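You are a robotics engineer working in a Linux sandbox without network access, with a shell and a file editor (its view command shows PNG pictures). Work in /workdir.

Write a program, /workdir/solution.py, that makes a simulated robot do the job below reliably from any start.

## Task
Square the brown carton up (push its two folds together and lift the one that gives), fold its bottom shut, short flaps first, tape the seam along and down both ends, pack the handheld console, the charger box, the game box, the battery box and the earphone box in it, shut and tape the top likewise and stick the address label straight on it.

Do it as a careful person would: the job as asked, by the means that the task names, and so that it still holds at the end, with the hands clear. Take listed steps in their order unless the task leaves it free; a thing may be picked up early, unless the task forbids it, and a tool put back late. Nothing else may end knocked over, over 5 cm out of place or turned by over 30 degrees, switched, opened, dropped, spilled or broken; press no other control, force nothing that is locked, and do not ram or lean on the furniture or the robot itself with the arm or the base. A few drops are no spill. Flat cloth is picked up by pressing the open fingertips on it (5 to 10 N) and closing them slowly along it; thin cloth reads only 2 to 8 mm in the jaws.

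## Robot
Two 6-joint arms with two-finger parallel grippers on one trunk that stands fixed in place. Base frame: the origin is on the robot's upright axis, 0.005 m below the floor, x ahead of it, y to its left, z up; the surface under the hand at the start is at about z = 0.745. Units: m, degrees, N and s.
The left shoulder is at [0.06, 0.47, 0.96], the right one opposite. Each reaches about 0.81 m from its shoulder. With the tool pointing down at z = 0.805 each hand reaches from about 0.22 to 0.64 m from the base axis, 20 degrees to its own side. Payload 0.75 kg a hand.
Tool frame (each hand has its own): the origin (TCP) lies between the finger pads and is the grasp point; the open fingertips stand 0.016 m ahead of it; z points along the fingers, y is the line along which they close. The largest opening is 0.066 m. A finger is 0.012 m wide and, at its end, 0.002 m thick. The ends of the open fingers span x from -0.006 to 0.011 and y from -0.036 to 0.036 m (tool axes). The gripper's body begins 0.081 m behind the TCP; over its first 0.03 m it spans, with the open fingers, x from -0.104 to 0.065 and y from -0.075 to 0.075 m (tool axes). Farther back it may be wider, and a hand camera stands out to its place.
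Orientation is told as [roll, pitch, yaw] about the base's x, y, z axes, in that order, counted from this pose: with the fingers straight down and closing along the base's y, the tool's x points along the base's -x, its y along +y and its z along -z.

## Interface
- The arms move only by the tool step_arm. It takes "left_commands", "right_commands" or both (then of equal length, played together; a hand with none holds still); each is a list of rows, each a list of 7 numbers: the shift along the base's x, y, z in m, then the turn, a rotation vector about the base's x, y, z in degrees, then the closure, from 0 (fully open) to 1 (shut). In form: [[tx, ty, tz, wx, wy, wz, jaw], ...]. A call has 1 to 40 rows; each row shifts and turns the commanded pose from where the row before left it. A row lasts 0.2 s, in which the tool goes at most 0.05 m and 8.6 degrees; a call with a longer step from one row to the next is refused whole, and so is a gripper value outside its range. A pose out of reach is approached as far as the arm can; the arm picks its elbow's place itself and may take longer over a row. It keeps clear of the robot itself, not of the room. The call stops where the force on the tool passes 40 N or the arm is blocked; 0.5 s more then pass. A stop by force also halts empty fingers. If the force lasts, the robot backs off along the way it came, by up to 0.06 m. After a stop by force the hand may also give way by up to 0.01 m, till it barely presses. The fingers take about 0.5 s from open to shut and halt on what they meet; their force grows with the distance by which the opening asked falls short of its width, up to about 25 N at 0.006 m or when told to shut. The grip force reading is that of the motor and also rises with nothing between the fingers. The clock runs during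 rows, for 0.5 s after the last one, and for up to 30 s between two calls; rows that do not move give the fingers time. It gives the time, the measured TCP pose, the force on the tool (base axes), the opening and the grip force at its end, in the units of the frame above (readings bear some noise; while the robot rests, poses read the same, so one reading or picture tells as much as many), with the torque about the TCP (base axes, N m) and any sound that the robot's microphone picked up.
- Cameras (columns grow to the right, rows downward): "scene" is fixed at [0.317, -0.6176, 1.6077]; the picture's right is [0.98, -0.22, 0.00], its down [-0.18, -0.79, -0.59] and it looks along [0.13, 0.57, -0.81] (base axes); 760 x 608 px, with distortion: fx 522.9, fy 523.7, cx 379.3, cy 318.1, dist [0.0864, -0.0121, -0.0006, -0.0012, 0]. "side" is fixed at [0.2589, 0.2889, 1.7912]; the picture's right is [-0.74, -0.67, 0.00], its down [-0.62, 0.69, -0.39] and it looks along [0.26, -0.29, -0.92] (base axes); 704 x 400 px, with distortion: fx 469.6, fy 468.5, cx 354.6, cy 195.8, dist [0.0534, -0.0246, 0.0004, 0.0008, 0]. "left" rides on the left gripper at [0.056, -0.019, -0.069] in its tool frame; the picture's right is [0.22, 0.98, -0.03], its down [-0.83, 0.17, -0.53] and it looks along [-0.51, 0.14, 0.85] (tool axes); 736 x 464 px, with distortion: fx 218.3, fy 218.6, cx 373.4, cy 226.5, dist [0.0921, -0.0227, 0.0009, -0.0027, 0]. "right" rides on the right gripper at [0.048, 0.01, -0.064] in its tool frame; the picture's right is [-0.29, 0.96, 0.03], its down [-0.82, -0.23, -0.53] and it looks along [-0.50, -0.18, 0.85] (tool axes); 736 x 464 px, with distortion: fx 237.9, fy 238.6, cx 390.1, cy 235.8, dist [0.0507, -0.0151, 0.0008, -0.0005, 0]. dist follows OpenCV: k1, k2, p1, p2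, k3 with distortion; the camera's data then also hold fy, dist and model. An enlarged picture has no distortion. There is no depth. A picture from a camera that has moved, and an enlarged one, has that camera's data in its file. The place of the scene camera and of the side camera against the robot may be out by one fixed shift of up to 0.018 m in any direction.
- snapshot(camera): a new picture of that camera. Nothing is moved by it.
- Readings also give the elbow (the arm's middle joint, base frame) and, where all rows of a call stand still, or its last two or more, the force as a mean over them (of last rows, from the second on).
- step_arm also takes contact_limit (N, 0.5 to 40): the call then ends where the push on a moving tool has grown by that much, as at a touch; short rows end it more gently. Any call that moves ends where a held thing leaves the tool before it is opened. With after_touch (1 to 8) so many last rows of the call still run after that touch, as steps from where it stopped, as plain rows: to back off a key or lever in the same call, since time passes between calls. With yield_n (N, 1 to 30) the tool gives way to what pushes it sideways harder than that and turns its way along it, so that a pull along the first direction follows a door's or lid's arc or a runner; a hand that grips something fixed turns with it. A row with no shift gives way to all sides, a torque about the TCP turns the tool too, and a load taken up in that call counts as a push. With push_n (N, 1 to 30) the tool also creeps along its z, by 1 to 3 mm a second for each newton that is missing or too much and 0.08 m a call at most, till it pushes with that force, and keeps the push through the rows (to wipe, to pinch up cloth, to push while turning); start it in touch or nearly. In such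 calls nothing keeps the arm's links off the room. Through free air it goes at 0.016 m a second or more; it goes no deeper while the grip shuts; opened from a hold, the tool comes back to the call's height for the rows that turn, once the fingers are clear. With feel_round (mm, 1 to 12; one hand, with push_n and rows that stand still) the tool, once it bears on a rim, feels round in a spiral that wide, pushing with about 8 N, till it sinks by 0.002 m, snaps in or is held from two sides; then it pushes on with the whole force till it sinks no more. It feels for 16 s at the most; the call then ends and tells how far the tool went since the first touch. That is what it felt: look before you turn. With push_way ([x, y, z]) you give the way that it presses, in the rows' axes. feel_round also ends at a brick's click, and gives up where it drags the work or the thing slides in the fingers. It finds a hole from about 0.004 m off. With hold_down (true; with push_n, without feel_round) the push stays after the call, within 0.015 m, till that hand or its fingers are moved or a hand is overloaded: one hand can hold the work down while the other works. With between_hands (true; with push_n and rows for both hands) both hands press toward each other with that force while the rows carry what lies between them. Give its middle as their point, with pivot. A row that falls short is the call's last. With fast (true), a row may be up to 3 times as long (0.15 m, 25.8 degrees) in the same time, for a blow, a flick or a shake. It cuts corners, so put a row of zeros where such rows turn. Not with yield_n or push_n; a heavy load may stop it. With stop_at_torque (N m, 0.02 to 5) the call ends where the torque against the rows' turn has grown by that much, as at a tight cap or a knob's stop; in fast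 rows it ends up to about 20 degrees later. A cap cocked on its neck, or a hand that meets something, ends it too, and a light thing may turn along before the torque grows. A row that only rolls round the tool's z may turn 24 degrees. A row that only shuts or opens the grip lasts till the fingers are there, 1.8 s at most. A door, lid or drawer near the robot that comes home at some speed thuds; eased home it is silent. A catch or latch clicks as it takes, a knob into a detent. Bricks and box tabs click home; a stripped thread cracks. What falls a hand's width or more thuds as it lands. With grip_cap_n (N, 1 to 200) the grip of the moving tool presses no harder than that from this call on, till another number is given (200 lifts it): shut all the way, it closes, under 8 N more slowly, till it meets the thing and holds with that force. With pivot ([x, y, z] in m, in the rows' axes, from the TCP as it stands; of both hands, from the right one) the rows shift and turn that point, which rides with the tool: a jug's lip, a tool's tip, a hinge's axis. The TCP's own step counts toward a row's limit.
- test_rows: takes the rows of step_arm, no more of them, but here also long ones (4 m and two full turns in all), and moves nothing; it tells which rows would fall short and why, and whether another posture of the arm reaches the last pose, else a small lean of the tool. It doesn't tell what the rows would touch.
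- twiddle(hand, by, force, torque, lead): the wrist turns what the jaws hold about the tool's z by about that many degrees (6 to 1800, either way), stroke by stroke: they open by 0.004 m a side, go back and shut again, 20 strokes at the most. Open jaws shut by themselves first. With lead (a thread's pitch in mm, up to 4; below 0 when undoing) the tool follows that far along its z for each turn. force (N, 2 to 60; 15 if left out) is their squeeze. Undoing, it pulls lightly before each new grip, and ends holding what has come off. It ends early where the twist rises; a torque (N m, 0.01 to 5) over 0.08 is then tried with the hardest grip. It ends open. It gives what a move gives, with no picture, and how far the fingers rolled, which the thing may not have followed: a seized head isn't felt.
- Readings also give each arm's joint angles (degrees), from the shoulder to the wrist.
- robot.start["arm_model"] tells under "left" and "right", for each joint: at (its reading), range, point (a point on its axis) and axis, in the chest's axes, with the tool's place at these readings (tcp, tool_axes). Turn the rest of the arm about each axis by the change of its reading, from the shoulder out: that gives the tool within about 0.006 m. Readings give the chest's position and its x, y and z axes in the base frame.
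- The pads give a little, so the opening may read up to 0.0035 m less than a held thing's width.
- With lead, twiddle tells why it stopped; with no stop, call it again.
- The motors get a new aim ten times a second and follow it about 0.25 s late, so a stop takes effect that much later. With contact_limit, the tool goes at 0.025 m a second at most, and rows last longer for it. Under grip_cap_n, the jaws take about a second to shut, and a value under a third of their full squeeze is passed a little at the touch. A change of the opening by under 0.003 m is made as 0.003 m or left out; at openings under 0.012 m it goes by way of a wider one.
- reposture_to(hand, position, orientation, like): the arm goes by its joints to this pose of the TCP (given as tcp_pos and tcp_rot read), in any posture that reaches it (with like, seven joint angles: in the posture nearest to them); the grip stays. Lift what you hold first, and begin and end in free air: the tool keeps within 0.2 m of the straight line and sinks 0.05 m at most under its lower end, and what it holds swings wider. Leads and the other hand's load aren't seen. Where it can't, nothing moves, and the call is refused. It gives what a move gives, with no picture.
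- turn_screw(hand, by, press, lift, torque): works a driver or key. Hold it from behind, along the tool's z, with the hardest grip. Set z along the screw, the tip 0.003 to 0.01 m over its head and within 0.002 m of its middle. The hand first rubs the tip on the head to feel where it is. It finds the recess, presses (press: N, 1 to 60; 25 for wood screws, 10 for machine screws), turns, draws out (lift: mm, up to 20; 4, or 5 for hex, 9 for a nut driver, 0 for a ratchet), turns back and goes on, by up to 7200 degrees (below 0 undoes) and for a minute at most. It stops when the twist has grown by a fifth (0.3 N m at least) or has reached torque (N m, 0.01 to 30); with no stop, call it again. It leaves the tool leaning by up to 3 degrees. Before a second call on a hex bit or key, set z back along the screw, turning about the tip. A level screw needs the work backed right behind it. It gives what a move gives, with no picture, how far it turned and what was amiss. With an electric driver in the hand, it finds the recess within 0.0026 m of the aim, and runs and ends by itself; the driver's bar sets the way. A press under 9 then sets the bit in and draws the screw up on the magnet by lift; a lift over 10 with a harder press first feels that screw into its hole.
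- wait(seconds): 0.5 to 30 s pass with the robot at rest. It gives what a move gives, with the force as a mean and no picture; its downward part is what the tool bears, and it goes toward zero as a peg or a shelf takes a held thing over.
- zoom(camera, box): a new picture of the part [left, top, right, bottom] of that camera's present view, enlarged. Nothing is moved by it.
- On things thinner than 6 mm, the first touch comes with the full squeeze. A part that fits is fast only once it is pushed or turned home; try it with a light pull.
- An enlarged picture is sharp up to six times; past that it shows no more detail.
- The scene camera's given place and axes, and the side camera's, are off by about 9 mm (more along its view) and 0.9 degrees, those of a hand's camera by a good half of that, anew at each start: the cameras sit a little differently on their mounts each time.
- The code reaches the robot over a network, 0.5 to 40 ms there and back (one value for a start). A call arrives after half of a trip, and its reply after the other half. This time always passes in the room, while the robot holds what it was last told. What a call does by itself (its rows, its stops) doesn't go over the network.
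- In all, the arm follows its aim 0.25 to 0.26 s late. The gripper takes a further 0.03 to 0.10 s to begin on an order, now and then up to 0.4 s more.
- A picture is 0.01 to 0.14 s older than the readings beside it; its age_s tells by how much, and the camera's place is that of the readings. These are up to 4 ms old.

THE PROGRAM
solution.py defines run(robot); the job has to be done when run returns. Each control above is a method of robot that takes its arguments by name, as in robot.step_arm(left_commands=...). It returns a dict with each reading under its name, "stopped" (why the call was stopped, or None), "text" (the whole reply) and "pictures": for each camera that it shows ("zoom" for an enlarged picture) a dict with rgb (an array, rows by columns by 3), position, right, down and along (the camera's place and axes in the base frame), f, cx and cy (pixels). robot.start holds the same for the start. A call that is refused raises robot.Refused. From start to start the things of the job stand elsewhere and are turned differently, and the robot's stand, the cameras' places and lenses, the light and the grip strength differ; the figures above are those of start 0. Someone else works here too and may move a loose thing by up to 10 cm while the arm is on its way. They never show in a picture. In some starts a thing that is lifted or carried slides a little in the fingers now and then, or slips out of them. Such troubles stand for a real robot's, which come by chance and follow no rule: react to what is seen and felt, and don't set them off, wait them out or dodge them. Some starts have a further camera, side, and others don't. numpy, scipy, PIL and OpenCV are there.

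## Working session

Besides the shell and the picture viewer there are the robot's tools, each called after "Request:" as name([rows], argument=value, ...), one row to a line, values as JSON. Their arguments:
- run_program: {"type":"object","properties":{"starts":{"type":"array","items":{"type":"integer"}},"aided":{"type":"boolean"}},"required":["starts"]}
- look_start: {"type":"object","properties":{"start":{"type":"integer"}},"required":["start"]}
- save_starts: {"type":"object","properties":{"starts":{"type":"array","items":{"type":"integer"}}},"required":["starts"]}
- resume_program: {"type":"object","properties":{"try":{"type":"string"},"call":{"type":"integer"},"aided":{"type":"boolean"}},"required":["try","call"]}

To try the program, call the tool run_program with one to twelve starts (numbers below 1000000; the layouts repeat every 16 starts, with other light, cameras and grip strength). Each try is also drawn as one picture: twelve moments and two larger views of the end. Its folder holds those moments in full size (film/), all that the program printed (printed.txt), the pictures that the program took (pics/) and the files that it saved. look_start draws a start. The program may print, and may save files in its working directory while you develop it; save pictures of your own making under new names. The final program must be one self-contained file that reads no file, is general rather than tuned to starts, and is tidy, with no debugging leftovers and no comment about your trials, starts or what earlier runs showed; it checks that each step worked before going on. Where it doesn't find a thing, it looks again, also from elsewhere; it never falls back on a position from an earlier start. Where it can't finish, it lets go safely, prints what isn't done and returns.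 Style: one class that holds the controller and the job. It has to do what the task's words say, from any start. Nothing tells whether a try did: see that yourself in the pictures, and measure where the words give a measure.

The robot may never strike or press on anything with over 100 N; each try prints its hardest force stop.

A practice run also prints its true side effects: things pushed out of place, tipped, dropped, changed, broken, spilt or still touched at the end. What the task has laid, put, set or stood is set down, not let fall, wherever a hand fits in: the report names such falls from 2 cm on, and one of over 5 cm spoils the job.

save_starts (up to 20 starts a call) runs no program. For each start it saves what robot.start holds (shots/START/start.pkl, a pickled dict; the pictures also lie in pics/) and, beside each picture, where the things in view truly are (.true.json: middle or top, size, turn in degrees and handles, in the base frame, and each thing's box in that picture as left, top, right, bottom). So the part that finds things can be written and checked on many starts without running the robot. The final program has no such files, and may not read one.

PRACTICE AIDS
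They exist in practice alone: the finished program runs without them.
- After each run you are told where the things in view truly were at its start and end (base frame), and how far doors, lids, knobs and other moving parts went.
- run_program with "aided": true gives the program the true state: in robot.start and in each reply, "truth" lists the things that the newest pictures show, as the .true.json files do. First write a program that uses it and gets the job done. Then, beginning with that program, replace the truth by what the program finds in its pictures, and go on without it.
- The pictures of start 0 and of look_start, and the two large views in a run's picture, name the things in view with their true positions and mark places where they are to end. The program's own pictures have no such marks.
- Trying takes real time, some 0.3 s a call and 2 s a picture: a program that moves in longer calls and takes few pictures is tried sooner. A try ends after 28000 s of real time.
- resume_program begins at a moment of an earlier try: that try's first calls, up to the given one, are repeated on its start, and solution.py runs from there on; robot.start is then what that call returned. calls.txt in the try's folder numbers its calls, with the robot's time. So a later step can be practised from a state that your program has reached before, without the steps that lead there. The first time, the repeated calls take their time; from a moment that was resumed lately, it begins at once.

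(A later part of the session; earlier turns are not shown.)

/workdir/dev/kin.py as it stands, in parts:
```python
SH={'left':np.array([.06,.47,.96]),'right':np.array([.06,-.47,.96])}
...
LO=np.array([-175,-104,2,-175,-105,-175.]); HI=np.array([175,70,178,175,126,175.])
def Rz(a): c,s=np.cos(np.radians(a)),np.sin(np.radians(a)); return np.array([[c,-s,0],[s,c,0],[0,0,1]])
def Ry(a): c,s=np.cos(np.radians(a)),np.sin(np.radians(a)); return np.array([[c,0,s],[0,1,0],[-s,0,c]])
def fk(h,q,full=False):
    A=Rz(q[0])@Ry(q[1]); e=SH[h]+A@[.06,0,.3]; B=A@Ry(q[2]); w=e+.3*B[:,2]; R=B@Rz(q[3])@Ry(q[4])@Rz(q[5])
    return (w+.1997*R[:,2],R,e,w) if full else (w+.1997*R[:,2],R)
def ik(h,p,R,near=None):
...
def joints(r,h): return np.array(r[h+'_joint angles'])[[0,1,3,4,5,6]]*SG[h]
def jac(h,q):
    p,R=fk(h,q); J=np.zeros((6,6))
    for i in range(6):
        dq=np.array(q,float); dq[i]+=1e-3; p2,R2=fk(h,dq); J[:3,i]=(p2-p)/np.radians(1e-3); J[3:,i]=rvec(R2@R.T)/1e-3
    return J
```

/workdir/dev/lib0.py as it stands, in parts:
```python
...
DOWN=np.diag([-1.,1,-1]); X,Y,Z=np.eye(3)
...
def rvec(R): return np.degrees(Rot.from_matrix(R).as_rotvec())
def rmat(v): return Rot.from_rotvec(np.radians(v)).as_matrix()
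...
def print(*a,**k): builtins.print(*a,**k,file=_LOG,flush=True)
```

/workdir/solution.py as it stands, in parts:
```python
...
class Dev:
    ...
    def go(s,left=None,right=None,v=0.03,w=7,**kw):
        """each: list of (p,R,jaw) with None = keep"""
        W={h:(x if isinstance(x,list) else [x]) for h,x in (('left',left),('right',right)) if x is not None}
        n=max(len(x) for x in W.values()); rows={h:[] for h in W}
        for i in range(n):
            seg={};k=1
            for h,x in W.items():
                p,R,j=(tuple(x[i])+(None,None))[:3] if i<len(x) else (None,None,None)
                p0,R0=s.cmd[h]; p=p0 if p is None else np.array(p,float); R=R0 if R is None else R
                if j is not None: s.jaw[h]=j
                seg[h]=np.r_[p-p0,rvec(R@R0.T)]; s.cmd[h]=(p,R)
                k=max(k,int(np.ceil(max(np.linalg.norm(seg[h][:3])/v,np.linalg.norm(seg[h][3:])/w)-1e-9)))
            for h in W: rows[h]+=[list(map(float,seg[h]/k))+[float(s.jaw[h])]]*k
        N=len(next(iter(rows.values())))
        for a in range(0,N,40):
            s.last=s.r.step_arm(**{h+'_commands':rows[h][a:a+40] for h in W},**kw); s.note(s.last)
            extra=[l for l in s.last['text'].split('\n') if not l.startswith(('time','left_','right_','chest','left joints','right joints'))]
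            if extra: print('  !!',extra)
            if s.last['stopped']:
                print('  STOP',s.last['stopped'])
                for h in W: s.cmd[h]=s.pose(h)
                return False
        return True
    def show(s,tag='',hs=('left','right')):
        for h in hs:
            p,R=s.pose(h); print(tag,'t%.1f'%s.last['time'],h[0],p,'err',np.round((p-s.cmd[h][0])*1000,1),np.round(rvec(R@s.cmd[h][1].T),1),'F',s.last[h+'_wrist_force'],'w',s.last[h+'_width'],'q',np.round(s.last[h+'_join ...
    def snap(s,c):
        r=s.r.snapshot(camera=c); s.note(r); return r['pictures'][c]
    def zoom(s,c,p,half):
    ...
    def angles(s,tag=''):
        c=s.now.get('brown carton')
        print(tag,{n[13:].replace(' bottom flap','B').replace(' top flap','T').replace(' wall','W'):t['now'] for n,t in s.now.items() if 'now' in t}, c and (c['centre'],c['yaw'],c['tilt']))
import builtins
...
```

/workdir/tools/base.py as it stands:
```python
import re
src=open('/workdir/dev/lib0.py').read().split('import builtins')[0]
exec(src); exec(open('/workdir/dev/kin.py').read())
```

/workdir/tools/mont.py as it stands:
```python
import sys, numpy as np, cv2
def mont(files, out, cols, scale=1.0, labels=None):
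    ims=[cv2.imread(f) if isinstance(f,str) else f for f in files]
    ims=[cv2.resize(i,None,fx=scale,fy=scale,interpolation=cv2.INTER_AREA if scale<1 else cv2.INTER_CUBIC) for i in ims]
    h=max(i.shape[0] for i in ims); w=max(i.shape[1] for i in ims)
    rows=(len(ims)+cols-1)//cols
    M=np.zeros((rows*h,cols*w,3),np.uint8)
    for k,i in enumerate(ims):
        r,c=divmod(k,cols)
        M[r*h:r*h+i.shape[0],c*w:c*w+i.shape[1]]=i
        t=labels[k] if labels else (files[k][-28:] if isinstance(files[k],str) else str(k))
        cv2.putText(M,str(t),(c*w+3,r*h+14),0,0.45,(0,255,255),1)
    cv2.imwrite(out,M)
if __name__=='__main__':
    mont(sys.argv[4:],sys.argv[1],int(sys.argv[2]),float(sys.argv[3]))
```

```bash
cd /workdir; cat > tmp/a.py <<'EOF'
exec(open('/workdir/tools/base.py').read())
np.set_printoptions(precision=1)
for run in ('004_start9',):
  D=pickle.load(open(f'/workdir/runs/{run}/rec.pkl','rb'))
  for h in ('right',):
    pc=None
    for i,r in enumerate(D['rec'][:-1]):
        L=r['last']; p=np.array(L[h+'_tcp_pos']); R=Rot.from_euler('xyz',L[h+'_tcp_rot'],degrees=True).as_matrix()@DOWN
        c=r['cmd'][h]
        if pc is not None and i%5 in(0,4) and i<62: print(i%5,'t',L['time'],'d',(c[0]-pc[0])*1000,rvec(c[1]@pc[1].T),'err',(p-c[0])*1000,rvec(R@c[1].T),'tool',rvec(c[1].T@R), [l for l in L['text'].split('\n') if not l.startswith(('time','left','right','chest'))])
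        pc=c
EOF
python3 tmp/a.py
```

```text
4 t 6.3 d [ -0.9 -11.3  -1.2] [ 0.2  0.1 -1. ] err [ 1.1  2.1 -6.9] [-0.4  0.9  0.7] tool [ 0.1  0.9 -0.8] []
0 t 9.4 d [-164.4  -57.    46.1] [-20.6  -2.2  95.1] err [4.1 1.1 4.8] [0.3 2.2 0.2] tool [-2.2 -0.3  0.6] []
4 t 13.4 d [10.5  3.1 -1.1] [-0.5  2.1 -4.5] err [-2.  -2.7  7.7] [0.6 1.4 0.5] tool [-1.5 -0.5  0. ] []
0 t 16.9 d [ 98.1   1.7 -55.9] [   9.1   23.8 -109.9] err [-2.1  1.2  7.6] [ 0.3 -0.8  0.5] tool [-0.7 -0.5 -0.5] []
4 t 21.3 d [  0.1 -13.5 -13.1] [ 2.9 -0.1 -0.1] err [-0.4  0.8 -0.2] [-0.4  0.7 -0.2] tool [0.7 0.4 0.2] []
0 t 24.1 d [-31.6 104.1  97.5] [-29.1 -27.5  69.7] err [-0.5 -1.7 -7.9] [-0.5  2.5 -0. ] tool [-1.5  2.1  0. ] []
4 t 28.1 d [ 10.6 -13.7  -9.4] [ 0.2 -3.1  0.3] err [-2.2  2.2  4.1] [0.5 1.5 0.8] tool [-1.7  0.5 -0.2] []
0 t 30.5 d [11.1 -3.2 29.8] [ 33.5  15.7 -18.5] err [-1.   2.  -1.3] [0.1 1.1 0.8] tool [-0.8  1.2 -0.1] []
4 t 34.4 d [ -4.8 -24.2   5. ] [ 0.5 -2.8  1.5] err [-0.2  2.9  0.1] [0.2 1.  0.4] tool [-0.6  1.   0.2] []
0 t 36.3 d [ 55.7 -31.2 -31.3] [ -5.8  22.2 -48.1] err [-4.3  0.1  6.7] [ 0.5 -1.   0.7] tool [-1.1 -0.5 -0.4] []
4 t 40.2 d [10.3 -5.4 -3.4] [ 1.  -1.8  0.9] err [-1.3  2.2 -3.4] [-0.4  0.7  0.4] tool [ 0.5  0.5 -0.5] []
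0 t 41.7 d [ -7.8 126.7 -51.7] [-9.2  1.2 35.9] err [-1.9 -3.4  7.4] [ 1.  -0.  -0.1] tool [-0.8 -0.3  0.5] []
4 t 45.8 d [-6.2 11.3 13.7] [ 0.   0.9 -2.7] err [ -3.3  -3.3 -10.2] [-0.7  1.3  0.5] tool [ 0.3  1.4 -0.5] []
0 t 47.6 d [-33.8 -97.7  -4.8] [ 0.7 16.  -3.2] err [ 1.2  2.4 -1.8] [0.4 0.3 0.1] tool [-0.4  0.3  0. ] []
4 t 51.8 d [ 6.2 12.2 -8. ] [1.1 0.2 3. ] err [-3.4 -3.9  7.6] [ 0.5  0.1 -0.5] tool [-0.5 -0.   0.6] []
0 t 53.7 d [-31.4  14.4  67.1] [ -7.3 -12.9  52.9] err [ 2.2 -0.2 -7. ] [-0.2  2.9 -0.5] tool [-2.4  1.5  0.8] []
4 t 57.8 d [ 3.7 -4.2 12.1] [-1.2  0.6  0.8] err [-2.3 -0.4 -1.2] [0.3 2.3 0.4] tool [-2.2  0.7  0.2] []
0 t 60.1 d [60.6 46.7 -4.9] [ 15.1  12.7 -65.2] err [-2.5 -1.7  6.1] [ 0.6 -0.1  0.2] tool [-0.6 -0.  -0.1] []
4 t 64.3 d [ -0.1 -18.3   3.1] [1.2 0.3 0.6] err [ 1.9  2.7 -7.6] [-0.6  0.9 -0.1] tool [0.7 0.8 0.2] []
0 t 66.0 d [ -73.8 -150.9  -99.5] [  8.5 -11.4 -14.4] err [-3.   0.2  4.4] [0.3 0.3 0.4] tool [-0.3  0.5 -0.1] []
4 t 70.4 d [ 11.3   6.8 -19.1] [ 3.1  4.6 -1.5] err [-4.5  1.2  8.1] [ 0.6 -0.5  0.2] tool [-0.7 -0.2 -0.1] []
0 t 73.8 d [ 67.6   5.7 122.3] [-14.6  -9.7  26.9] err [-3.3  1.1  6.3] [1.6 0.4 0.2] tool [-1.5  0.   0.6] []
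4 t 77.7 d [  2.2 -22.6   4.8] [3.8 1.4 1.8] err [-3.6  0.1  6. ] [1.1 0.5 0.2] tool [-1.1  0.2  0.4] []
0 t 79.0 d [ 21.3 109.6 -62.4] [-22.4 -15.9  -0.3] err [-5.4 -3.3  6. ] [1.  1.2 0.7] tool [-1.6  0.6  0.1] []
```

```bash
cd /workdir; cat > tmp/a.py <<'EOF'
exec(open('/workdir/tools/base.py').read())
from scipy.optimize import least_squares
np.set_printoptions(precision=2)
for run in ('004_start9','004_start8'):
  D=pickle.load(open(f'/workdir/runs/{run}/rec.pkl','rb'))
  for h in ('left','right'):
    Q=[];C=[];P=[]
    for r in D['rec'][:-1]:
        L=r['last']; p=np.array(L[h+'_tcp_pos']); R=Rot.from_euler('xyz',L[h+'_tcp_rot'],degrees=True).as_matrix()@DOWN
        Q.append(ik(h,p,R,joints(L,h))); C.append(r['cmd'][h]); P.append((p,R))
    Q=np.array(Q); J=np.array([jac(h,q) for q in Q]); Ji=np.linalg.inv(J)
    QC=np.array([ik(h,*c,q) for c,q in zip(C,Q)])
    def res(x):
        f=x[:6]; a,b=x[6:8]; qr=x[8:14]; o=x[14:20]; g=x[20:26]
        out=[];q=None
        for i in range(len(Q)):
            e=np.r_[[a*1e-3]*3,[b*1e-3]*3]*(Ji[i].T@np.radians(qr-Q[i]))+np.r_[o[:3]*1e-3,C[i][1]@np.radians(o[3:])]
            aimq=QC[i]+np.degrees(Ji[i]@e)+g*J[i][2]
            q=Q[0] if q is None else np.clip(q,aimq-abs(f),aimq+abs(f))
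            d=J[i]@np.radians(Q[i]-q); out.append(np.r_[d[:3]*1000,np.degrees(d[3:])*3])
        return np.r_[np.ravel(out),1e-3*qr,0.3*g]
    s=least_squares(res,np.r_[.2,1,.5,.3,.3,.3,1,10,0,0,90,0,90,0,np.zeros(12)])
    x=s.x; print(run,h,'f',x[:6],'ab',x[6:8],'qr',x[8:14],'o',x[14:20],'g',x[20:]); print('   res',s.fun[:-12].reshape(-1,6).std(0), 'q0',joints(D['start'],h))
EOF
python3 tmp/a.py
```

```text
004_start9 left f [0.15 0.73 0.3  0.08 0.07 0.13] ab [ 0.31 -0.24] qr [-240.17  -41.05  -78.75  111.33   72.66   99.04] o [-2.16  3.22  2.1   0.3  -0.57 -0.06] g [ 0.   -2.36 -0.87 -1.16 -1.62  0.  ]
   res [1.16 1.05 1.77 0.93 0.64 0.56] q0 [-26.4 -11.1  99.    0.1  92.8 -26.3]
004_start9 right f [0.16 0.99 0.4  0.21 0.16 0.3 ] ab [ 0.03 -0.63] qr [ -512.13 -1334.08   105.92  -858.61   597.76  -547.35] o [-0.59  1.82 10.94 -1.16 -0.79 -0.32] g [ 0.   -2.76 -0.2  -1.67 -1.28  0.  ]
   res [1.27 1.01 1.41 0.56 0.66 0.61] q0 [56.4 38.2 52.2  0.  90.6 56.3]
004_start8 left f [0.15 0.78 0.2  0.07 0.13 0.16] ab [0.27 0.08] qr [-202.51  -37.07 -123.48  213.68   14.44  176.16] o [-3.88  3.08  1.91  0.07 -0.48 -0.07] g [-0.   -2.64 -0.19 -1.15 -2.58  0.  ]
   res [1.05 1.04 1.82 1.02 0.79 0.59] q0 [-13.1 -14.5 104.   -0.   91.  -13. ]
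004_start8 right f [0.14 1.05 0.51 0.14 0.2  0.25] ab [ 0.07 -0.01] qr [ 606.53 -386.24  -80.96 -849.07  -16.45 -800.62] o [ 0.46 -0.78  6.13  0.33 -0.98 -0.04] g [-0.   -2.91 -0.66 -2.17  1.94  0.  ]
   res [0.94 0.78 1.16 0.51 0.69 0.43] q0 [-16.5   5.3 104.6   0.   72.3 -16.4]
```

```bash
cd /workdir; cat >> tools/base.py <<'EOF'
import sys; sys.path.insert(0,'/workdir/tools')
from mont import mont
from scipy.optimize import least_squares
class Cam:
    def __init__(s,k):
        s.p=np.array(k['position'],float); s.R=Rot.from_matrix(np.c_[k['right'],k['down'],k['along']]).as_matrix(); s.f=np.array([k['f'],k.get('fy',k['f'])]); s.c=np.array([k['cx'],k['cy']]); s.d=np.array(k.get('dist',[0]*5),float); s.rgb=k.get('rgb')
    def proj(s,P,dx=None):
        p,R=(s.p,s.R) if dx is None else (s.p+dx[:3]*1e-3,rmat(dx[3:6])@s.R)
        c=(np.asarray(P)-p)@R; z=np.maximum(c[...,2],1e-3); x,y=c[...,0]/z,c[...,1]/z; r=np.minimum(x*x+y*y,3.5); k1,k2,p1,p2,_=s.d; g=1+k1*r+k2*r*r
        return np.stack([x*g+2*p1*x*y*(r<3.5)+p2*(r+2*x*x)*(r<3.5),y*g+p1*(r+2*y*y)*(r<3.5)+2*p2*x*y*(r<3.5)],-1)*s.f+s.c
    def ray(s,uv):
        K=np.array([[s.f[0],0,s.c[0]],[0,s.f[1],s.c[1]],[0,0,1]]); n=cv2.undistortPoints(np.array(uv,float).reshape(-1,1,2),K,s.d).reshape(-1,2)
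        return np.c_[n,np.ones(len(n))]@s.R.T
    def onz(s,uv,z):
        r=s.ray(uv); return s.p+r*((z-s.p[2])/r[:,2:3])
def load(f):
    k=json.load(open(f[:-4]+'.json')); k['rgb']=cv2.imread(f)[...,::-1].copy(); return Cam(k)
def rect(c,yaw,a,b,z):
    u=Rz(yaw)@X; f=Rz(yaw)@Y; c=np.r_[c[:2],z]; P=[c+i*a/2*u+j*b/2*f for i,j in((-1,-1),(1,-1),(1,1),(-1,1))]; return [(P[i],P[(i+1)%4]) for i in range(4)]
def truth_segs(T):
    S=[]
    for n,t in T.items():
        if n=='brown carton':
            u=Rz(t['yaw'])@X; f=np.cross(Z,u); c=np.array(t['centre'])+.075*u; S+=rect(c,t['yaw'],.364,.251,c[2]+.008); c[2]+=.01
            for g in(-1,1):
                for e in(-.003,.003): S.append((c+(e-.035)*u+g*.05*f,c+(e-.035)*u+g*.125*f))
        elif 'foot_top_z' in t and 'gun' not in n and ('box' in n or 'board' in n or 'label' in n or 'handheld' in n) and t['centre'][1]>-.55: S+=rect(t['centre'],t['yaw'],*t['size'][:2],t['foot_top_z'][1])
    return S
def draw(im,cam,S,col,dx=None):
    for a,b in S:
        P=np.linspace(a,b,12)
        if ((P-cam.p)@cam.R[:,2]).min()<.02: continue
        cv2.polylines(im,[np.int32(np.clip(cam.proj(P,dx),-3000,3000)*8)],False,col,1,cv2.LINE_AA,3)
EOF
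cat > tmp/a.py <<'EOF'
exec(open('/workdir/tools/base.py').read())
D=pickle.load(open('/workdir/runs/004_start8/rec.pkl','rb')); S=truth_segs(D['T']); print([(n,t.get('centre'),t.get('size'),t.get('yaw')) for n,t in D['T'].items() if 'carton' not in n and 'box' not in n])
ims=[]
for r in [r for r in D['rec'] if r['pics']][::3]+[D['rec'][-1]]:
    for h,k in r['pics'].items():
        c=Cam(k); im=c.rgb[...,::-1].copy(); draw(im,c,S,(0,255,0))
        if h in SH:
            L=r['last']; p=np.array(L[h+'_tcp_pos']); R=Rot.from_euler('xyz',L[h+'_tcp_rot'],degrees=True).as_matrix()@DOWN
            draw(im,c,[(p+R@[-.006,y,.016],p+R@[.006,y,.016]) for y in(-.033,.033)],(0,0,255))
        ims.append(im[:464,:736])
mont(ims[2:],'/workdir/tmp/m.png',3,.8)
EOF
python3 tmp/a.py
```

```text
[('handheld console', [0.583, 0.411, 0.764], [0.122, 0.054, 0.02], -120.0), ('address label', [0.435, -0.358, 0.83], [0.076, 0.114, 0.0], -85.0), ('label feeder', [0.461, -0.356, 0.792], [0.12, 0.118, 0.075], -85.0), ('red plug', [0.616, -0.725, 0.752], [0.012, 0.012, 0.047], -18.0), ('black plug', [0.647, -0.707, 0.752], [0.012, 0.012, 0.048], 57.0), ('black job board', [0.473, 0.452, 0.751], [0.24, 0.34, 0.008], 73.0), ('cream job board', [0.495, -0.295, 0.751], [0.24, 0.34, 0.008], -85.0), ('white plug', [0.716, -0.669, 0.752], [0.012, 0.012, 0.047], 1.0), ('red tape gun', [0.484, -0.235, 0.784], [0.307, 0.125, 0.058], 5.0)]
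```

View /workdir/tmp/m.png

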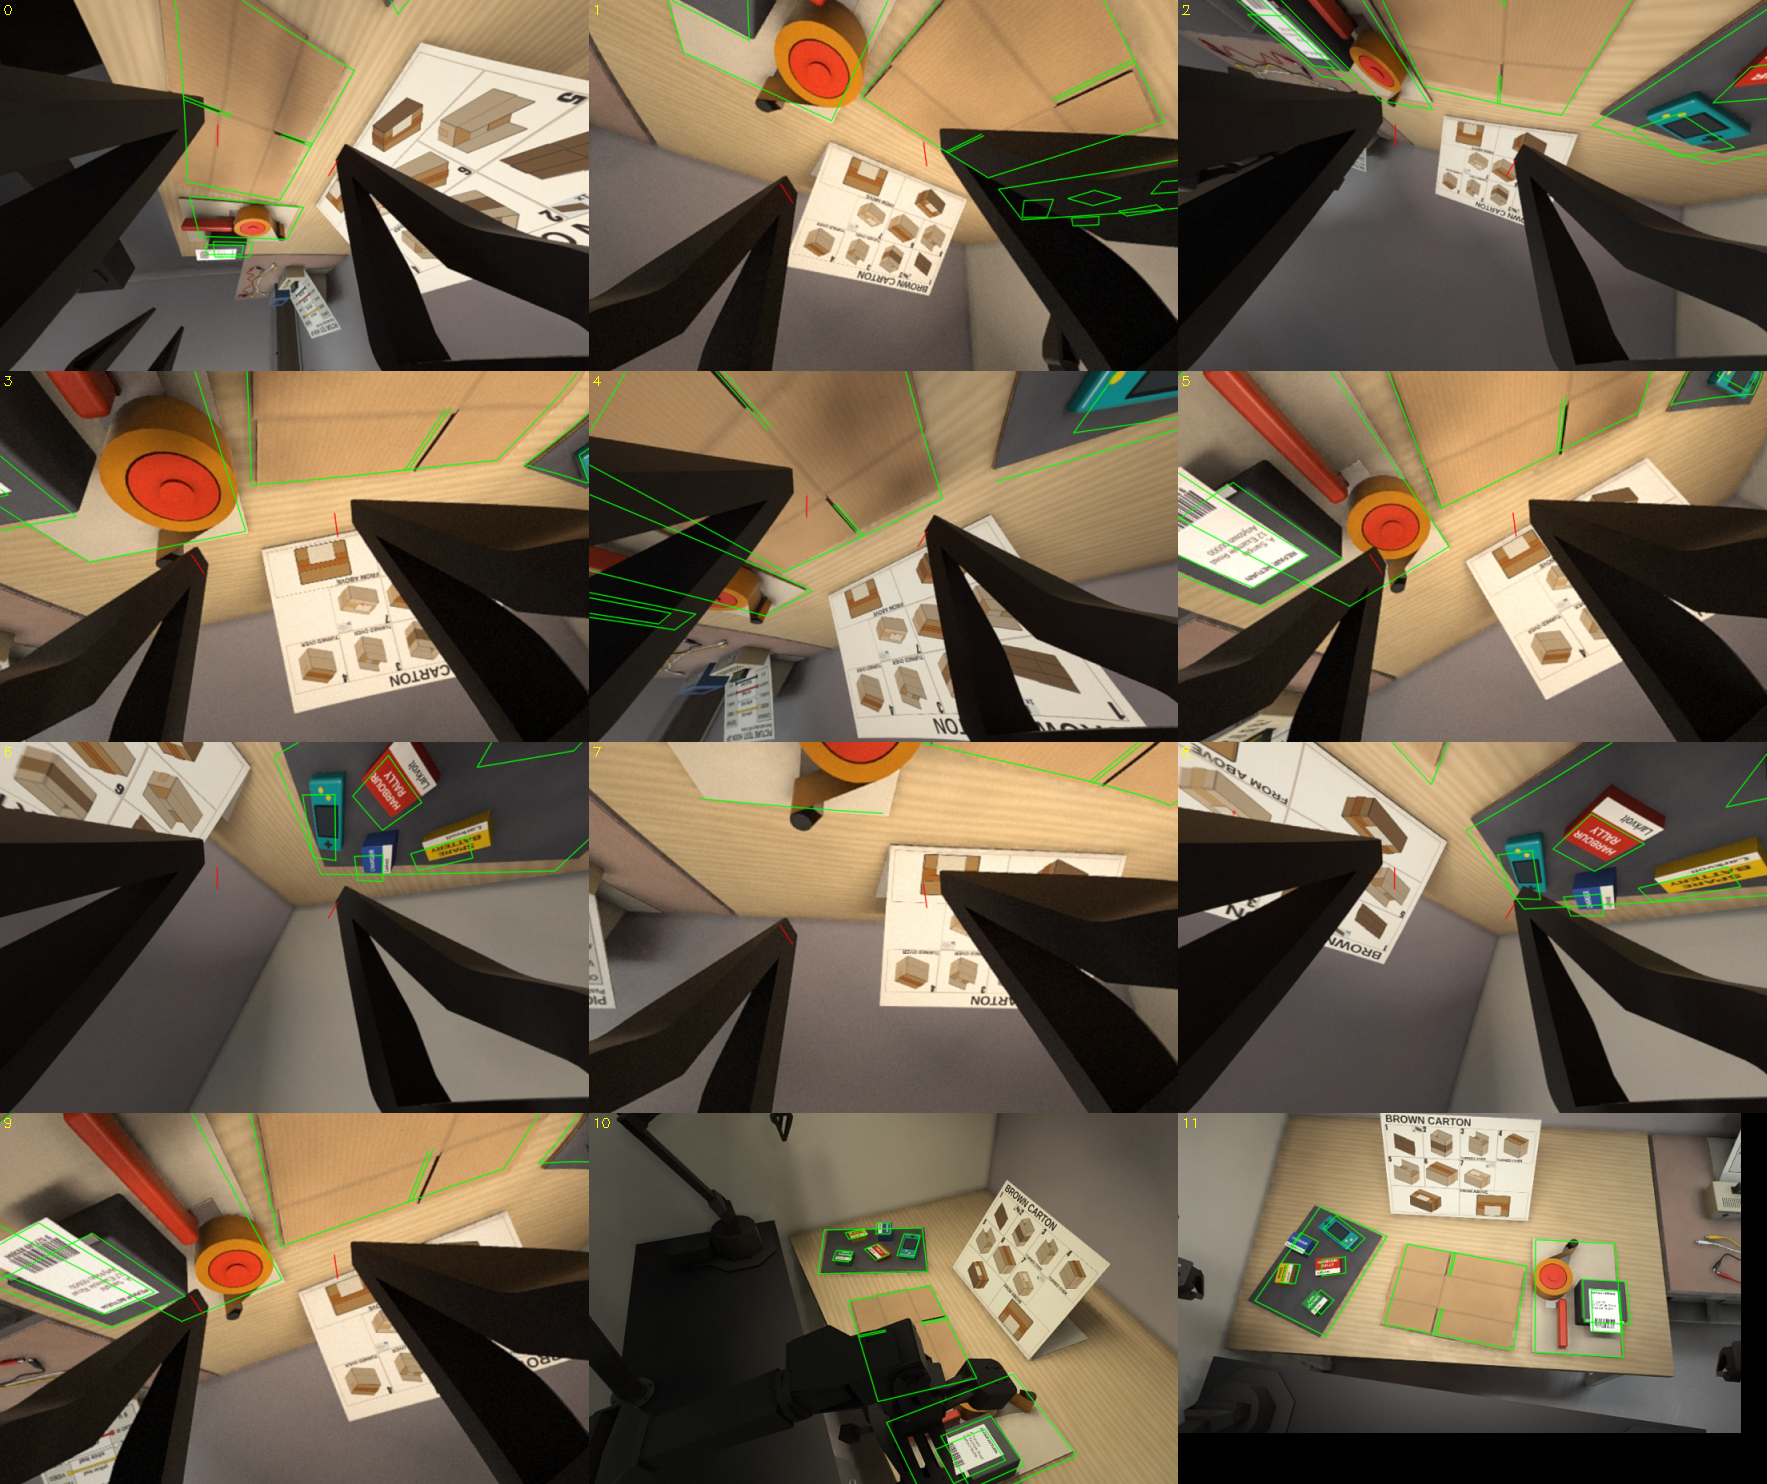

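```bash
cd /workdir; cat > tmp/a.py <<'EOF'
exec(open('/workdir/tools/base.py').read())
np.set_printoptions(precision=2)
def feats(q):
    h='right'; p,R,e,w=fk(h,q,True); A=Rz(q[0])@Ry(q[1]+q[2]); ax=[Z,A[:,1],A[:,1],A[:,2],A@Rz(q[3])@Y,R[:,2]]; pt=[SH[h],SH[h],e,w,w,w]
    tz=lambda j,x:np.cross(x-pt[j],-Z)@ax[j]
    c=w+.09*R[:,2]
    return np.array([[tz(j,c) for j in range(6)],[np.cross(R[:,0],-Z)@ax[j] for j in range(6)],[tz(1,e)*(j==1) for j in range(6)]])
for run in ('004_start9','004_start8'):
  D=pickle.load(open(f'/workdir/runs/{run}/rec.pkl','rb'))
  for h in ('left','right'):
    Q=[];C=[];P=[]
    for r in D['rec'][:-1]:
        L=r['last']; p=np.array(L[h+'_tcp_pos']); R=Rot.from_euler('xyz',L[h+'_tcp_rot'],degrees=True).as_matrix()@DOWN
        Q.append(ik(h,p,R,joints(L,h))); C.append(r['cmd'][h]); P.append((p,R))
    Q=np.array(Q); J=np.array([jac(h,q) for q in Q]); Ji=np.linalg.inv(J); F=np.array([feats(q) for q in Q])
    QC=np.array([ik(h,*c,q) for c,q in zip(C,Q)])
    def res(x):
        f=x[:6]; o=x[6:12]; g=x[12:30].reshape(3,6); b=x[30:36]
        out=[];q=None
        for i in range(len(Q)):
            e=np.r_[o[:3]*1e-3,C[i][1]@np.radians(o[3:])]
            aimq=QC[i]+np.degrees(Ji[i]@e)+(g*F[i]).sum(0)+b
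            q=Q[0] if q is None else np.clip(q,aimq-abs(f),aimq+abs(f))
            out.append(Q[i]-q)
        return np.r_[np.ravel(out),0.02*g.ravel(),b*.5]
    s=least_squares(res,np.r_[.2,1,.5,.3,.3,.3,np.zeros(30)],loss='soft_l1',f_scale=.1)
    x=s.x; print(run,h,'f',x[:6],'o',x[6:12],D['start'][h+'_tcp_rot'],'\n  g',*x[12:30].reshape(3,6),'b',x[30:]); print('   res',s.fun[:-24].reshape(-1,6).std(0))
EOF
python3 tmp/a.py
```

```text
004_start9 left f [0.16 0.92 0.43 0.2  0.18 0.25] o [ 0.16 -0.99  4.74  0.1  -0.59  1.73] [0.4, 0.6, -0.1] 
  g [-0.    1.5   1.62  2.    1.53  0.  ] [ 0.    0.03 -0.06  0.02 -0.09  0.13] [-0.    4.02 -0.    0.    0.   -0.  ] b [ 0.14 -0.02 -0.12 -0.28  0.01 -1.5 ]
   res [0.19 0.33 0.35 0.21 0.29 0.3 ]
004_start9 right f [0.15 1.03 0.42 0.22 0.25 0.32] o [ 0.02  0.59 13.5  -1.28 -0.85 -0.51] [-0.8, 0.5, 0.1] 
  g [ 0.    1.34  1.5   4.17 -0.58 -0.  ] [ 0.    0.01 -0.24  0.05  0.15 -0.07] [ 0.    3.34 -0.    0.   -0.    0.  ] b [ 0.01  0.23 -0.13  0.05  0.    0.51]
   res [0.19 0.28 0.33 0.27 0.28 0.34]
004_start8 left f [0.15 0.94 0.3  0.15 0.12 0.26] o [-0.59  1.38  5.18 -0.15 -0.5   1.26] [0.1, 0.4, -0.1] 
  g [0.   2.84 2.92 2.36 2.88 0.  ] [-0.    0.03 -0.07  0.04 -0.17  0.04] [-0.    1.01  0.    0.   -0.   -0.  ] b [-0.04  0.11 -0.83 -0.2  -0.16 -1.2 ]
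   res [0.16 0.39 0.3  0.22 0.32 0.3 ]
004_start8 right f [0.14 1.05 0.58 0.17 0.36 0.32] o [ 1.48  0.25  6.24  0.3  -1.04 -2.98] [0.6, 2.1, -0.1] 
  g [-0.    1.74  1.23  7.65  1.96 -0.  ] [-0.   -0.19  0.08  0.08  0.11  0.05] [ 0.    1.37 -0.   -0.   -0.    0.  ] b [-0.06 -0.    0.12  0.05  0.1   2.85]
   res [0.15 0.18 0.2  0.26 0.23 0.27]
```

```bash
cd /workdir; cat > dev/lib1.py <<'EOF'
import numpy as np, json, time, pickle, cv2
from scipy.spatial.transform import Rotation as Rot
np.set_printoptions(precision=4, suppress=True, linewidth=200)
DOWN=np.diag([-1.,1,-1]); X,Y,Z=np.eye(3)
def unit(v): v=np.asarray(v,float); return v/np.linalg.norm(v)
def rot(ax,deg): return Rot.from_rotvec(unit(ax)*np.radians(deg)).as_matrix()
def rvec(R): return np.degrees(Rot.from_matrix(R).as_rotvec())
def rmat(v): return Rot.from_rotvec(np.radians(v)).as_matrix()
def aim(z,y):
    z=unit(z); y=np.asarray(y,float); y=unit(y-z*(y@z)); return np.c_[np.cross(y,z),y,z]
def cs(a,b,deg): return np.asarray(a)*np.cos(np.radians(deg))+np.asarray(b)*np.sin(np.radians(deg))
def tip(p,R,j=None): return (np.asarray(p)-0.016*R[:,2],R,j)
exec(open('/workdir/dev/kin.py').read())
FR=np.array([.15,.95,.42,.18,.2,.27])
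def sag(q):
    h='right'; p,R,e,w=fk(h,q,True); A=Rz(q[0])@Ry(q[1]+q[2]); c=w+.09*R[:,2]; t=lambda r,a:np.cross(r,-Z)@a
    return np.array([0,2*t(c-SH[h],A[:,1])+2.5*t(e-SH[h],A[:,1]),1.5*t(c-e,A[:,1]),3*t(c-w,A[:,2]),1.5*t(c-w,A@Rz(q[3])@Y),0])
class Dev:
    def __init__(s,robot,resume=None):
        s.r=robot; s.last=robot.start; s.t0=time.time()
        if resume:
            s.__dict__.update(pickle.load(open('/workdir/runs/%s.pkl'%resume,'rb')))
        else:
            s.cmd={}; s.des={}; s.jaw={}; s.T={}; s.fs={}; s.bias={}; s.q={}; s.n=0; s.cams=dict(robot.start['pictures'])
            for h in SH:
                s.jaw[h]=0.; s.sync(h); s.bias[h]=np.zeros(6)
                p,R=fk(h,s.q[h]-sag(s.q[h])); s.cmd[h]=(p,DOWN)
        s.note(robot.start)
    def save(s,tag):
        pickle.dump({k:v for k,v in s.__dict__.items() if k not in('r','last','t0')},open('%s.pkl'%tag,'wb')); print('SAVED',tag,'call',s.n,'t',s.last['time'])
    def call(s,name,**kw):
        r=getattr(s.r,name)(**kw); s.n+=1; s.note(r)
        if 'left_tcp_pos' in r: s.last=r
        return r
    def sync(s,h):
        s.cmd[h]=s.des[h]=s.pose(h); s.q[h]=joints(s.last,h); s.fs[h]=np.clip(sag(s.q[h])/FR,-1,1)
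    def note(s,r):
        for t in r.get('truth') or []: s.T[t['name']]=t
        s.now={t['name']:t for t in r.get('truth') or []}
    def pose(s,h):
        return np.array(s.last[h+'_tcp_pos']),Rot.from_euler('xyz',s.last[h+'_tcp_rot'],degrees=True).as_matrix()@DOWN
    def anchor(s,h):
        p,R=s.pose(h); q=joints(s.last,h); q2=ik(h,p,R,q); q=q if q2 is None else q2
        pa,Ra=fk(h,q-sag(q)+FR*s.fs[h]); s.bias[h]=np.r_[s.cmd[h][0]-pa,rvec(s.cmd[h][1]@Ra.T)]; s.q[h]=q
    def settle(s,*hs,n=1):
        for i in range(n):
            for h in hs: s.anchor(h)
            s.go(**{h:[(None,None)]*2 for h in hs})
    def go(s,left=None,right=None,v=0.03,w=6.5,ff=1,**kw):
        W={h:(x if isinstance(x,list) else [x]) for h,x in (('left',left),('right',right)) if x is not None}
        n=max(len(x) for x in W.values()); rows={h:[] for h in W}
        for i in range(n):
            seg={};k=1
            for h,x in W.items():
                p,R,j=(tuple(x[i])+(None,None))[:3] if i<len(x) else (None,None,None)
                p0,R0=s.des[h]; p=p0 if p is None else np.array(p,float); R=R0 if R is None else R
                if j is not None: s.jaw[h]=j
                seg[h]=(p0,R0,p-p0,rvec(R@R0.T)); s.des[h]=(p,R)
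                k=max(k,int(np.ceil(max(np.linalg.norm(seg[h][2])/v,np.linalg.norm(seg[h][3])/w)-1e-9)))
            for a in range(1,k+1):
                st={}
                for h in W:
                    p0,R0,dp,dr=seg[h]; p,R=p0+dp*a/k,rmat(dr*a/k)@R0; q=ik(h,p,R,s.q[h])
                    if q is None or (q<LO).any() or (q>HI).any(): raise RuntimeError('unreachable %s %s %s'%(h,p,q))
                    if ff: s.fs[h]=np.clip(s.fs[h]+(q-s.q[h])/.08,-1,1)
                    s.q[h]=q
                    p,R=fk(h,q-sag(q)+FR*s.fs[h]); p=p+s.bias[h][:3]; R=rmat(s.bias[h][3:])@R
                    st[h]=np.r_[p-s.cmd[h][0],rvec(R@s.cmd[h][1].T)]; s.cmd[h]=(p,R)
                m=int(max(1,*[np.ceil(max(np.linalg.norm(x[:3])/.0499,np.linalg.norm(x[3:])/8.55)) for x in st.values()]))
                for h in W: rows[h]+=[list(map(float,st[h]/m))+[float(s.jaw[h])]]*m
        N=len(next(iter(rows.values())))
        for a in range(0,N,40):
            s.call('step_arm',**{h+'_commands':rows[h][a:a+40] for h in W},**kw)
            extra=[l for l in s.last['text'].split('\n') if not l.startswith(('time','left_','right_','chest','left joints','right joints','stops so'))]
            if extra: print('  !!',extra)
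            if s.last['stopped']:
                for h in W: s.sync(h)
                return False
        return True
    def show(s,tag='',*hs):
        for h in hs or SH:
            p,R=s.pose(h); q=joints(s.last,h); qc=ik(h,*s.cmd[h],q)
            print(tag,h[0],np.round(p+.016*R[:,2],3),'err',np.round((p-s.des[h][0])*1000,1),np.round(rvec(R@s.des[h][1].T),1),'F',np.round(s.last[h+'_wrist_force']).astype(int),'w',s.last[h+'_width'],'q',np.round(q).astype(int),'dq',None if qc is None else np.round(q-qc-sag(q),1))
    def snap(s,c): return s.call('snapshot',camera=c)['pictures'][c]
    def zoom(s,c,p,half):
        k=s.cams[c]
        d=np.asarray(p)-k['position']; z=d@k['along']; u=k['cx']+k['f']*(d@k['right'])/z; v=k['cy']+k['f']*(d@k['down'])/z
        H,Wd=k['rgb'].shape[:2]; b=k['f']*half/z; a=b*Wd/H
        return s.call('zoom',camera=c,box=[int(max(0,u-a)),int(max(0,v-b)),int(min(Wd,u+a)),int(min(H,v+b))])['pictures']['zoom']
    def angles(s,tag=''):
        c=s.now.get('brown carton')
        print(tag,' '.join(sorted('%s=%d'%(n[13:].replace(' bottom flap','B').replace(' top flap','T').replace(' wall','W'),t['now']) for n,t in s.now.items() if 'now' in t)), c and (c['centre'],c['yaw'],c['tilt']))
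import builtins
_LOG=open('log.txt','w')
def print(*a,**k): builtins.print(*a,**k,file=_LOG,flush=True)
EOF
cat > dev/e3.py <<'EOF'
def run(robot):
    d=Dev(robot)
    c=d.T['brown carton']; a=np.radians(c['yaw']); u=np.array([np.cos(a),np.sin(a),0]); f=np.cross(Z,u)  # u: to the right, f: away
    z0=c['foot_top_z'][0]; C=np.array(c['centre']); C[2]=z0
    Lf=C-0.11*u; H=C+0.11*u; Rf=C+0.26*u; d.z0=z0
    RL=aim(cs(-Z,u,15),f); RR=aim(cs(-Z,-u,0),-f)
    d.go(left=tip(Lf-0.015*u+0.08*Z,RL),right=tip(Rf+0.012*u+0.08*Z,RR)); d.show('above'); d.settle('left','right'); d.show('settled')
    d.go(left=tip(Lf-0.015*u+.02*Z,RL),right=tip(Rf+0.012*u+.02*Z,RR),v=0.02); d.show('low')
    d.go(left=tip(Lf-0.015*u-.005*Z,RL),right=tip(Rf+0.012*u-.005*Z,RR),v=0.01); d.show('down')
    d.snap('left'); d.snap('right'); d.zoom('scene',H,0.25); d.save('a')
    d.go(left=tip(Lf-.005*Z,RL),right=tip(Rf-.005*Z,RR),v=0.005); d.show('in'); d.angles()
    for ang in (0,5,10,20,30,45,60,75,90):
        RL=aim(cs(-Z,u,15+ang/3),f); sh=u*.03*(1-np.cos(np.radians(ang)))
        d.go(left=tip(Lf+sh-.005*Z,RL),right=tip(H+sh+(0.135+min(ang,30)/3000)*cs(u,Z,ang)-.003*Z-min(ang,30)/3000*Z,RR),v=0.007); d.show('a%d'%ang); d.angles()
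        if ang in (10,45,90): d.zoom('scene',H,0.25)
    d.save('b')
    d.snap('left'); d.snap('right'); d.snap('side'); d.angles()
    d.go(right=(d.des['right'][0]+0.1*u+0.03*Z,None),v=0.01); d.angles()
    d.zoom('scene',H,0.25); d.angles()
EOF
cat dev/lib1.py dev/e3.py > solution.py
```

```text
(no output)
```

Request:
run_program(starts=[9], aided=true)

```text
start 9: the program ran to its end; ended at 23 s after 25 calls; force stops 0; side effects: pk carton left is still touched; picture: runs/005_start9/film.png
truly, at the start (base frame, m): brown carton middle [0.445, 0.083, 0.742], turned -89.0 degrees; handheld console middle [0.365, 0.463, 0.758], turned -125.0 degrees; brown carton inside top [0.4, 0.082, 0.819], turned -89.0 degrees; charger box middle [0.446, 0.345, 0.766], turned 147.0 degrees; game box middle [0.476, 0.452, 0.758], turned -5.0 degrees; battery box middle [0.55, 0.344, 0.759], turned -125.0 degrees; earphone box middle [0.582, 0.459, 0.762], turned -120.0 degrees; address label middle [0.39, -0.376, 0.823], turned -91.0 degrees; brown carton back bottom flap middle [0.359, -0.069, 0.751], turned to 0.0 degrees (shut 90.0, open 0.0); brown carton right bottom flap middle [0.363, -0.104, 0.744], turned to -0.0 degrees (shut 90.0, open 0.0); brown carton back wall middle [0.448, -0.067, 0.751], turned to 178.0 degrees (shut 90.0, open 0.0); brown carton front bottom flap middle [0.356, 0.081, 0.742], turned to 0.0 degrees (shut 90.0, open 0.0); brown carton right wall middle [0.448, -0.102, 0.744], turned to 2.0 degrees (shut 90.0, open 0.0); brown carton left bottom flap middle [0.359, 0.116, 0.748], turned to 0.0 degrees (shut 90.0, open 0.0); brown carton left wall middle [0.444, 0.118, 0.748], turned to 2.0 degrees (shut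 90.0, open 0.0); brown carton back top flap middle [0.536, -0.065, 0.751], turned to 0.0 degrees (shut 90.0, open 0.0)
truly, at the end (base frame, m): brown carton middle [0.448, 0.061, 0.742], turned -90.0 degrees; handheld console middle [0.365, 0.463, 0.758], turned -125.0 degrees; brown carton inside top [0.403, 0.061, 0.819], turned -90.0 degrees; charger box middle [0.446, 0.345, 0.766], turned 147.0 degrees; game box middle [0.476, 0.452, 0.758], turned -5.0 degrees; battery box middle [0.55, 0.344, 0.759], turned -125.0 degrees; earphone box middle [0.582, 0.459, 0.762], turned -120.0 degrees; address label middle [0.39, -0.376, 0.823], turned -91.0 degrees; brown carton left wall middle [0.448, 0.097, 0.748], turned to 2.0 degrees (shut 90.0, open 0.0); brown carton left top flap middle [0.533, 0.096, 0.748], turned to 0.0 degrees (shut 90.0, open 0.0); brown carton left bottom flap middle [0.363, 0.097, 0.748], turned to 0.0 degrees (shut 90.0, open 0.0); brown carton front top flap middle [0.537, 0.061, 0.742], turned to 0.0 degrees (shut 90.0, open 0.0); brown carton front bottom flap middle [0.359, 0.062, 0.742], turned to 0.0 degrees (shut 90.0, open 0.0); red tape gun middle [0.434, -0.243, 0.777], turned -19.0 degrees; brown carton back wall middle [0.448, -0.088, 0.751], turned to 178.0 degrees (shut 90.0, open 0.0); brown carton right top flap middle [0.533, -0.124, 0.744], turned to -0.0 degrees (shut 90.0, open 0.0)
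truly, parts that move: brown carton back bottom flap turns from 90 (shut) to 0 (open) degrees: 0 at the start, 0 to 0 on the way, 0 at the end; brown carton right bottom flap turns from 90 (shut) to 0 (open) degrees: -0 at the start, -0 to -0 on the way, -0 at the end; brown carton back wall turns from 90 (shut) to 0 (open) degrees: 178 at the start, 178 to 178 on the way, 178 at the end; brown carton front bottom flap turns from 90 (shut) to 0 (open) degrees: 0 at the start, 0 to 0 on the way, 0 at the end; brown carton right wall turns from 90 (shut) to 0 (open) degrees: 2 at the start, 2 to 2 on the way, 2 at the end; brown carton left bottom flap turns from 90 (shut) to 0 (open) degrees: 0 at the start, 0 to 0 on the way, 0 at the end; brown carton left wall turns from 90 (shut) to 0 (open) degrees: 2 at the start, 2 to 2 on the way, 2 at the end; brown carton back top flap turns from 90 (shut) to 0 (open) degrees: 0 at the start, 0 to 0 on the way, 0 at the end
```

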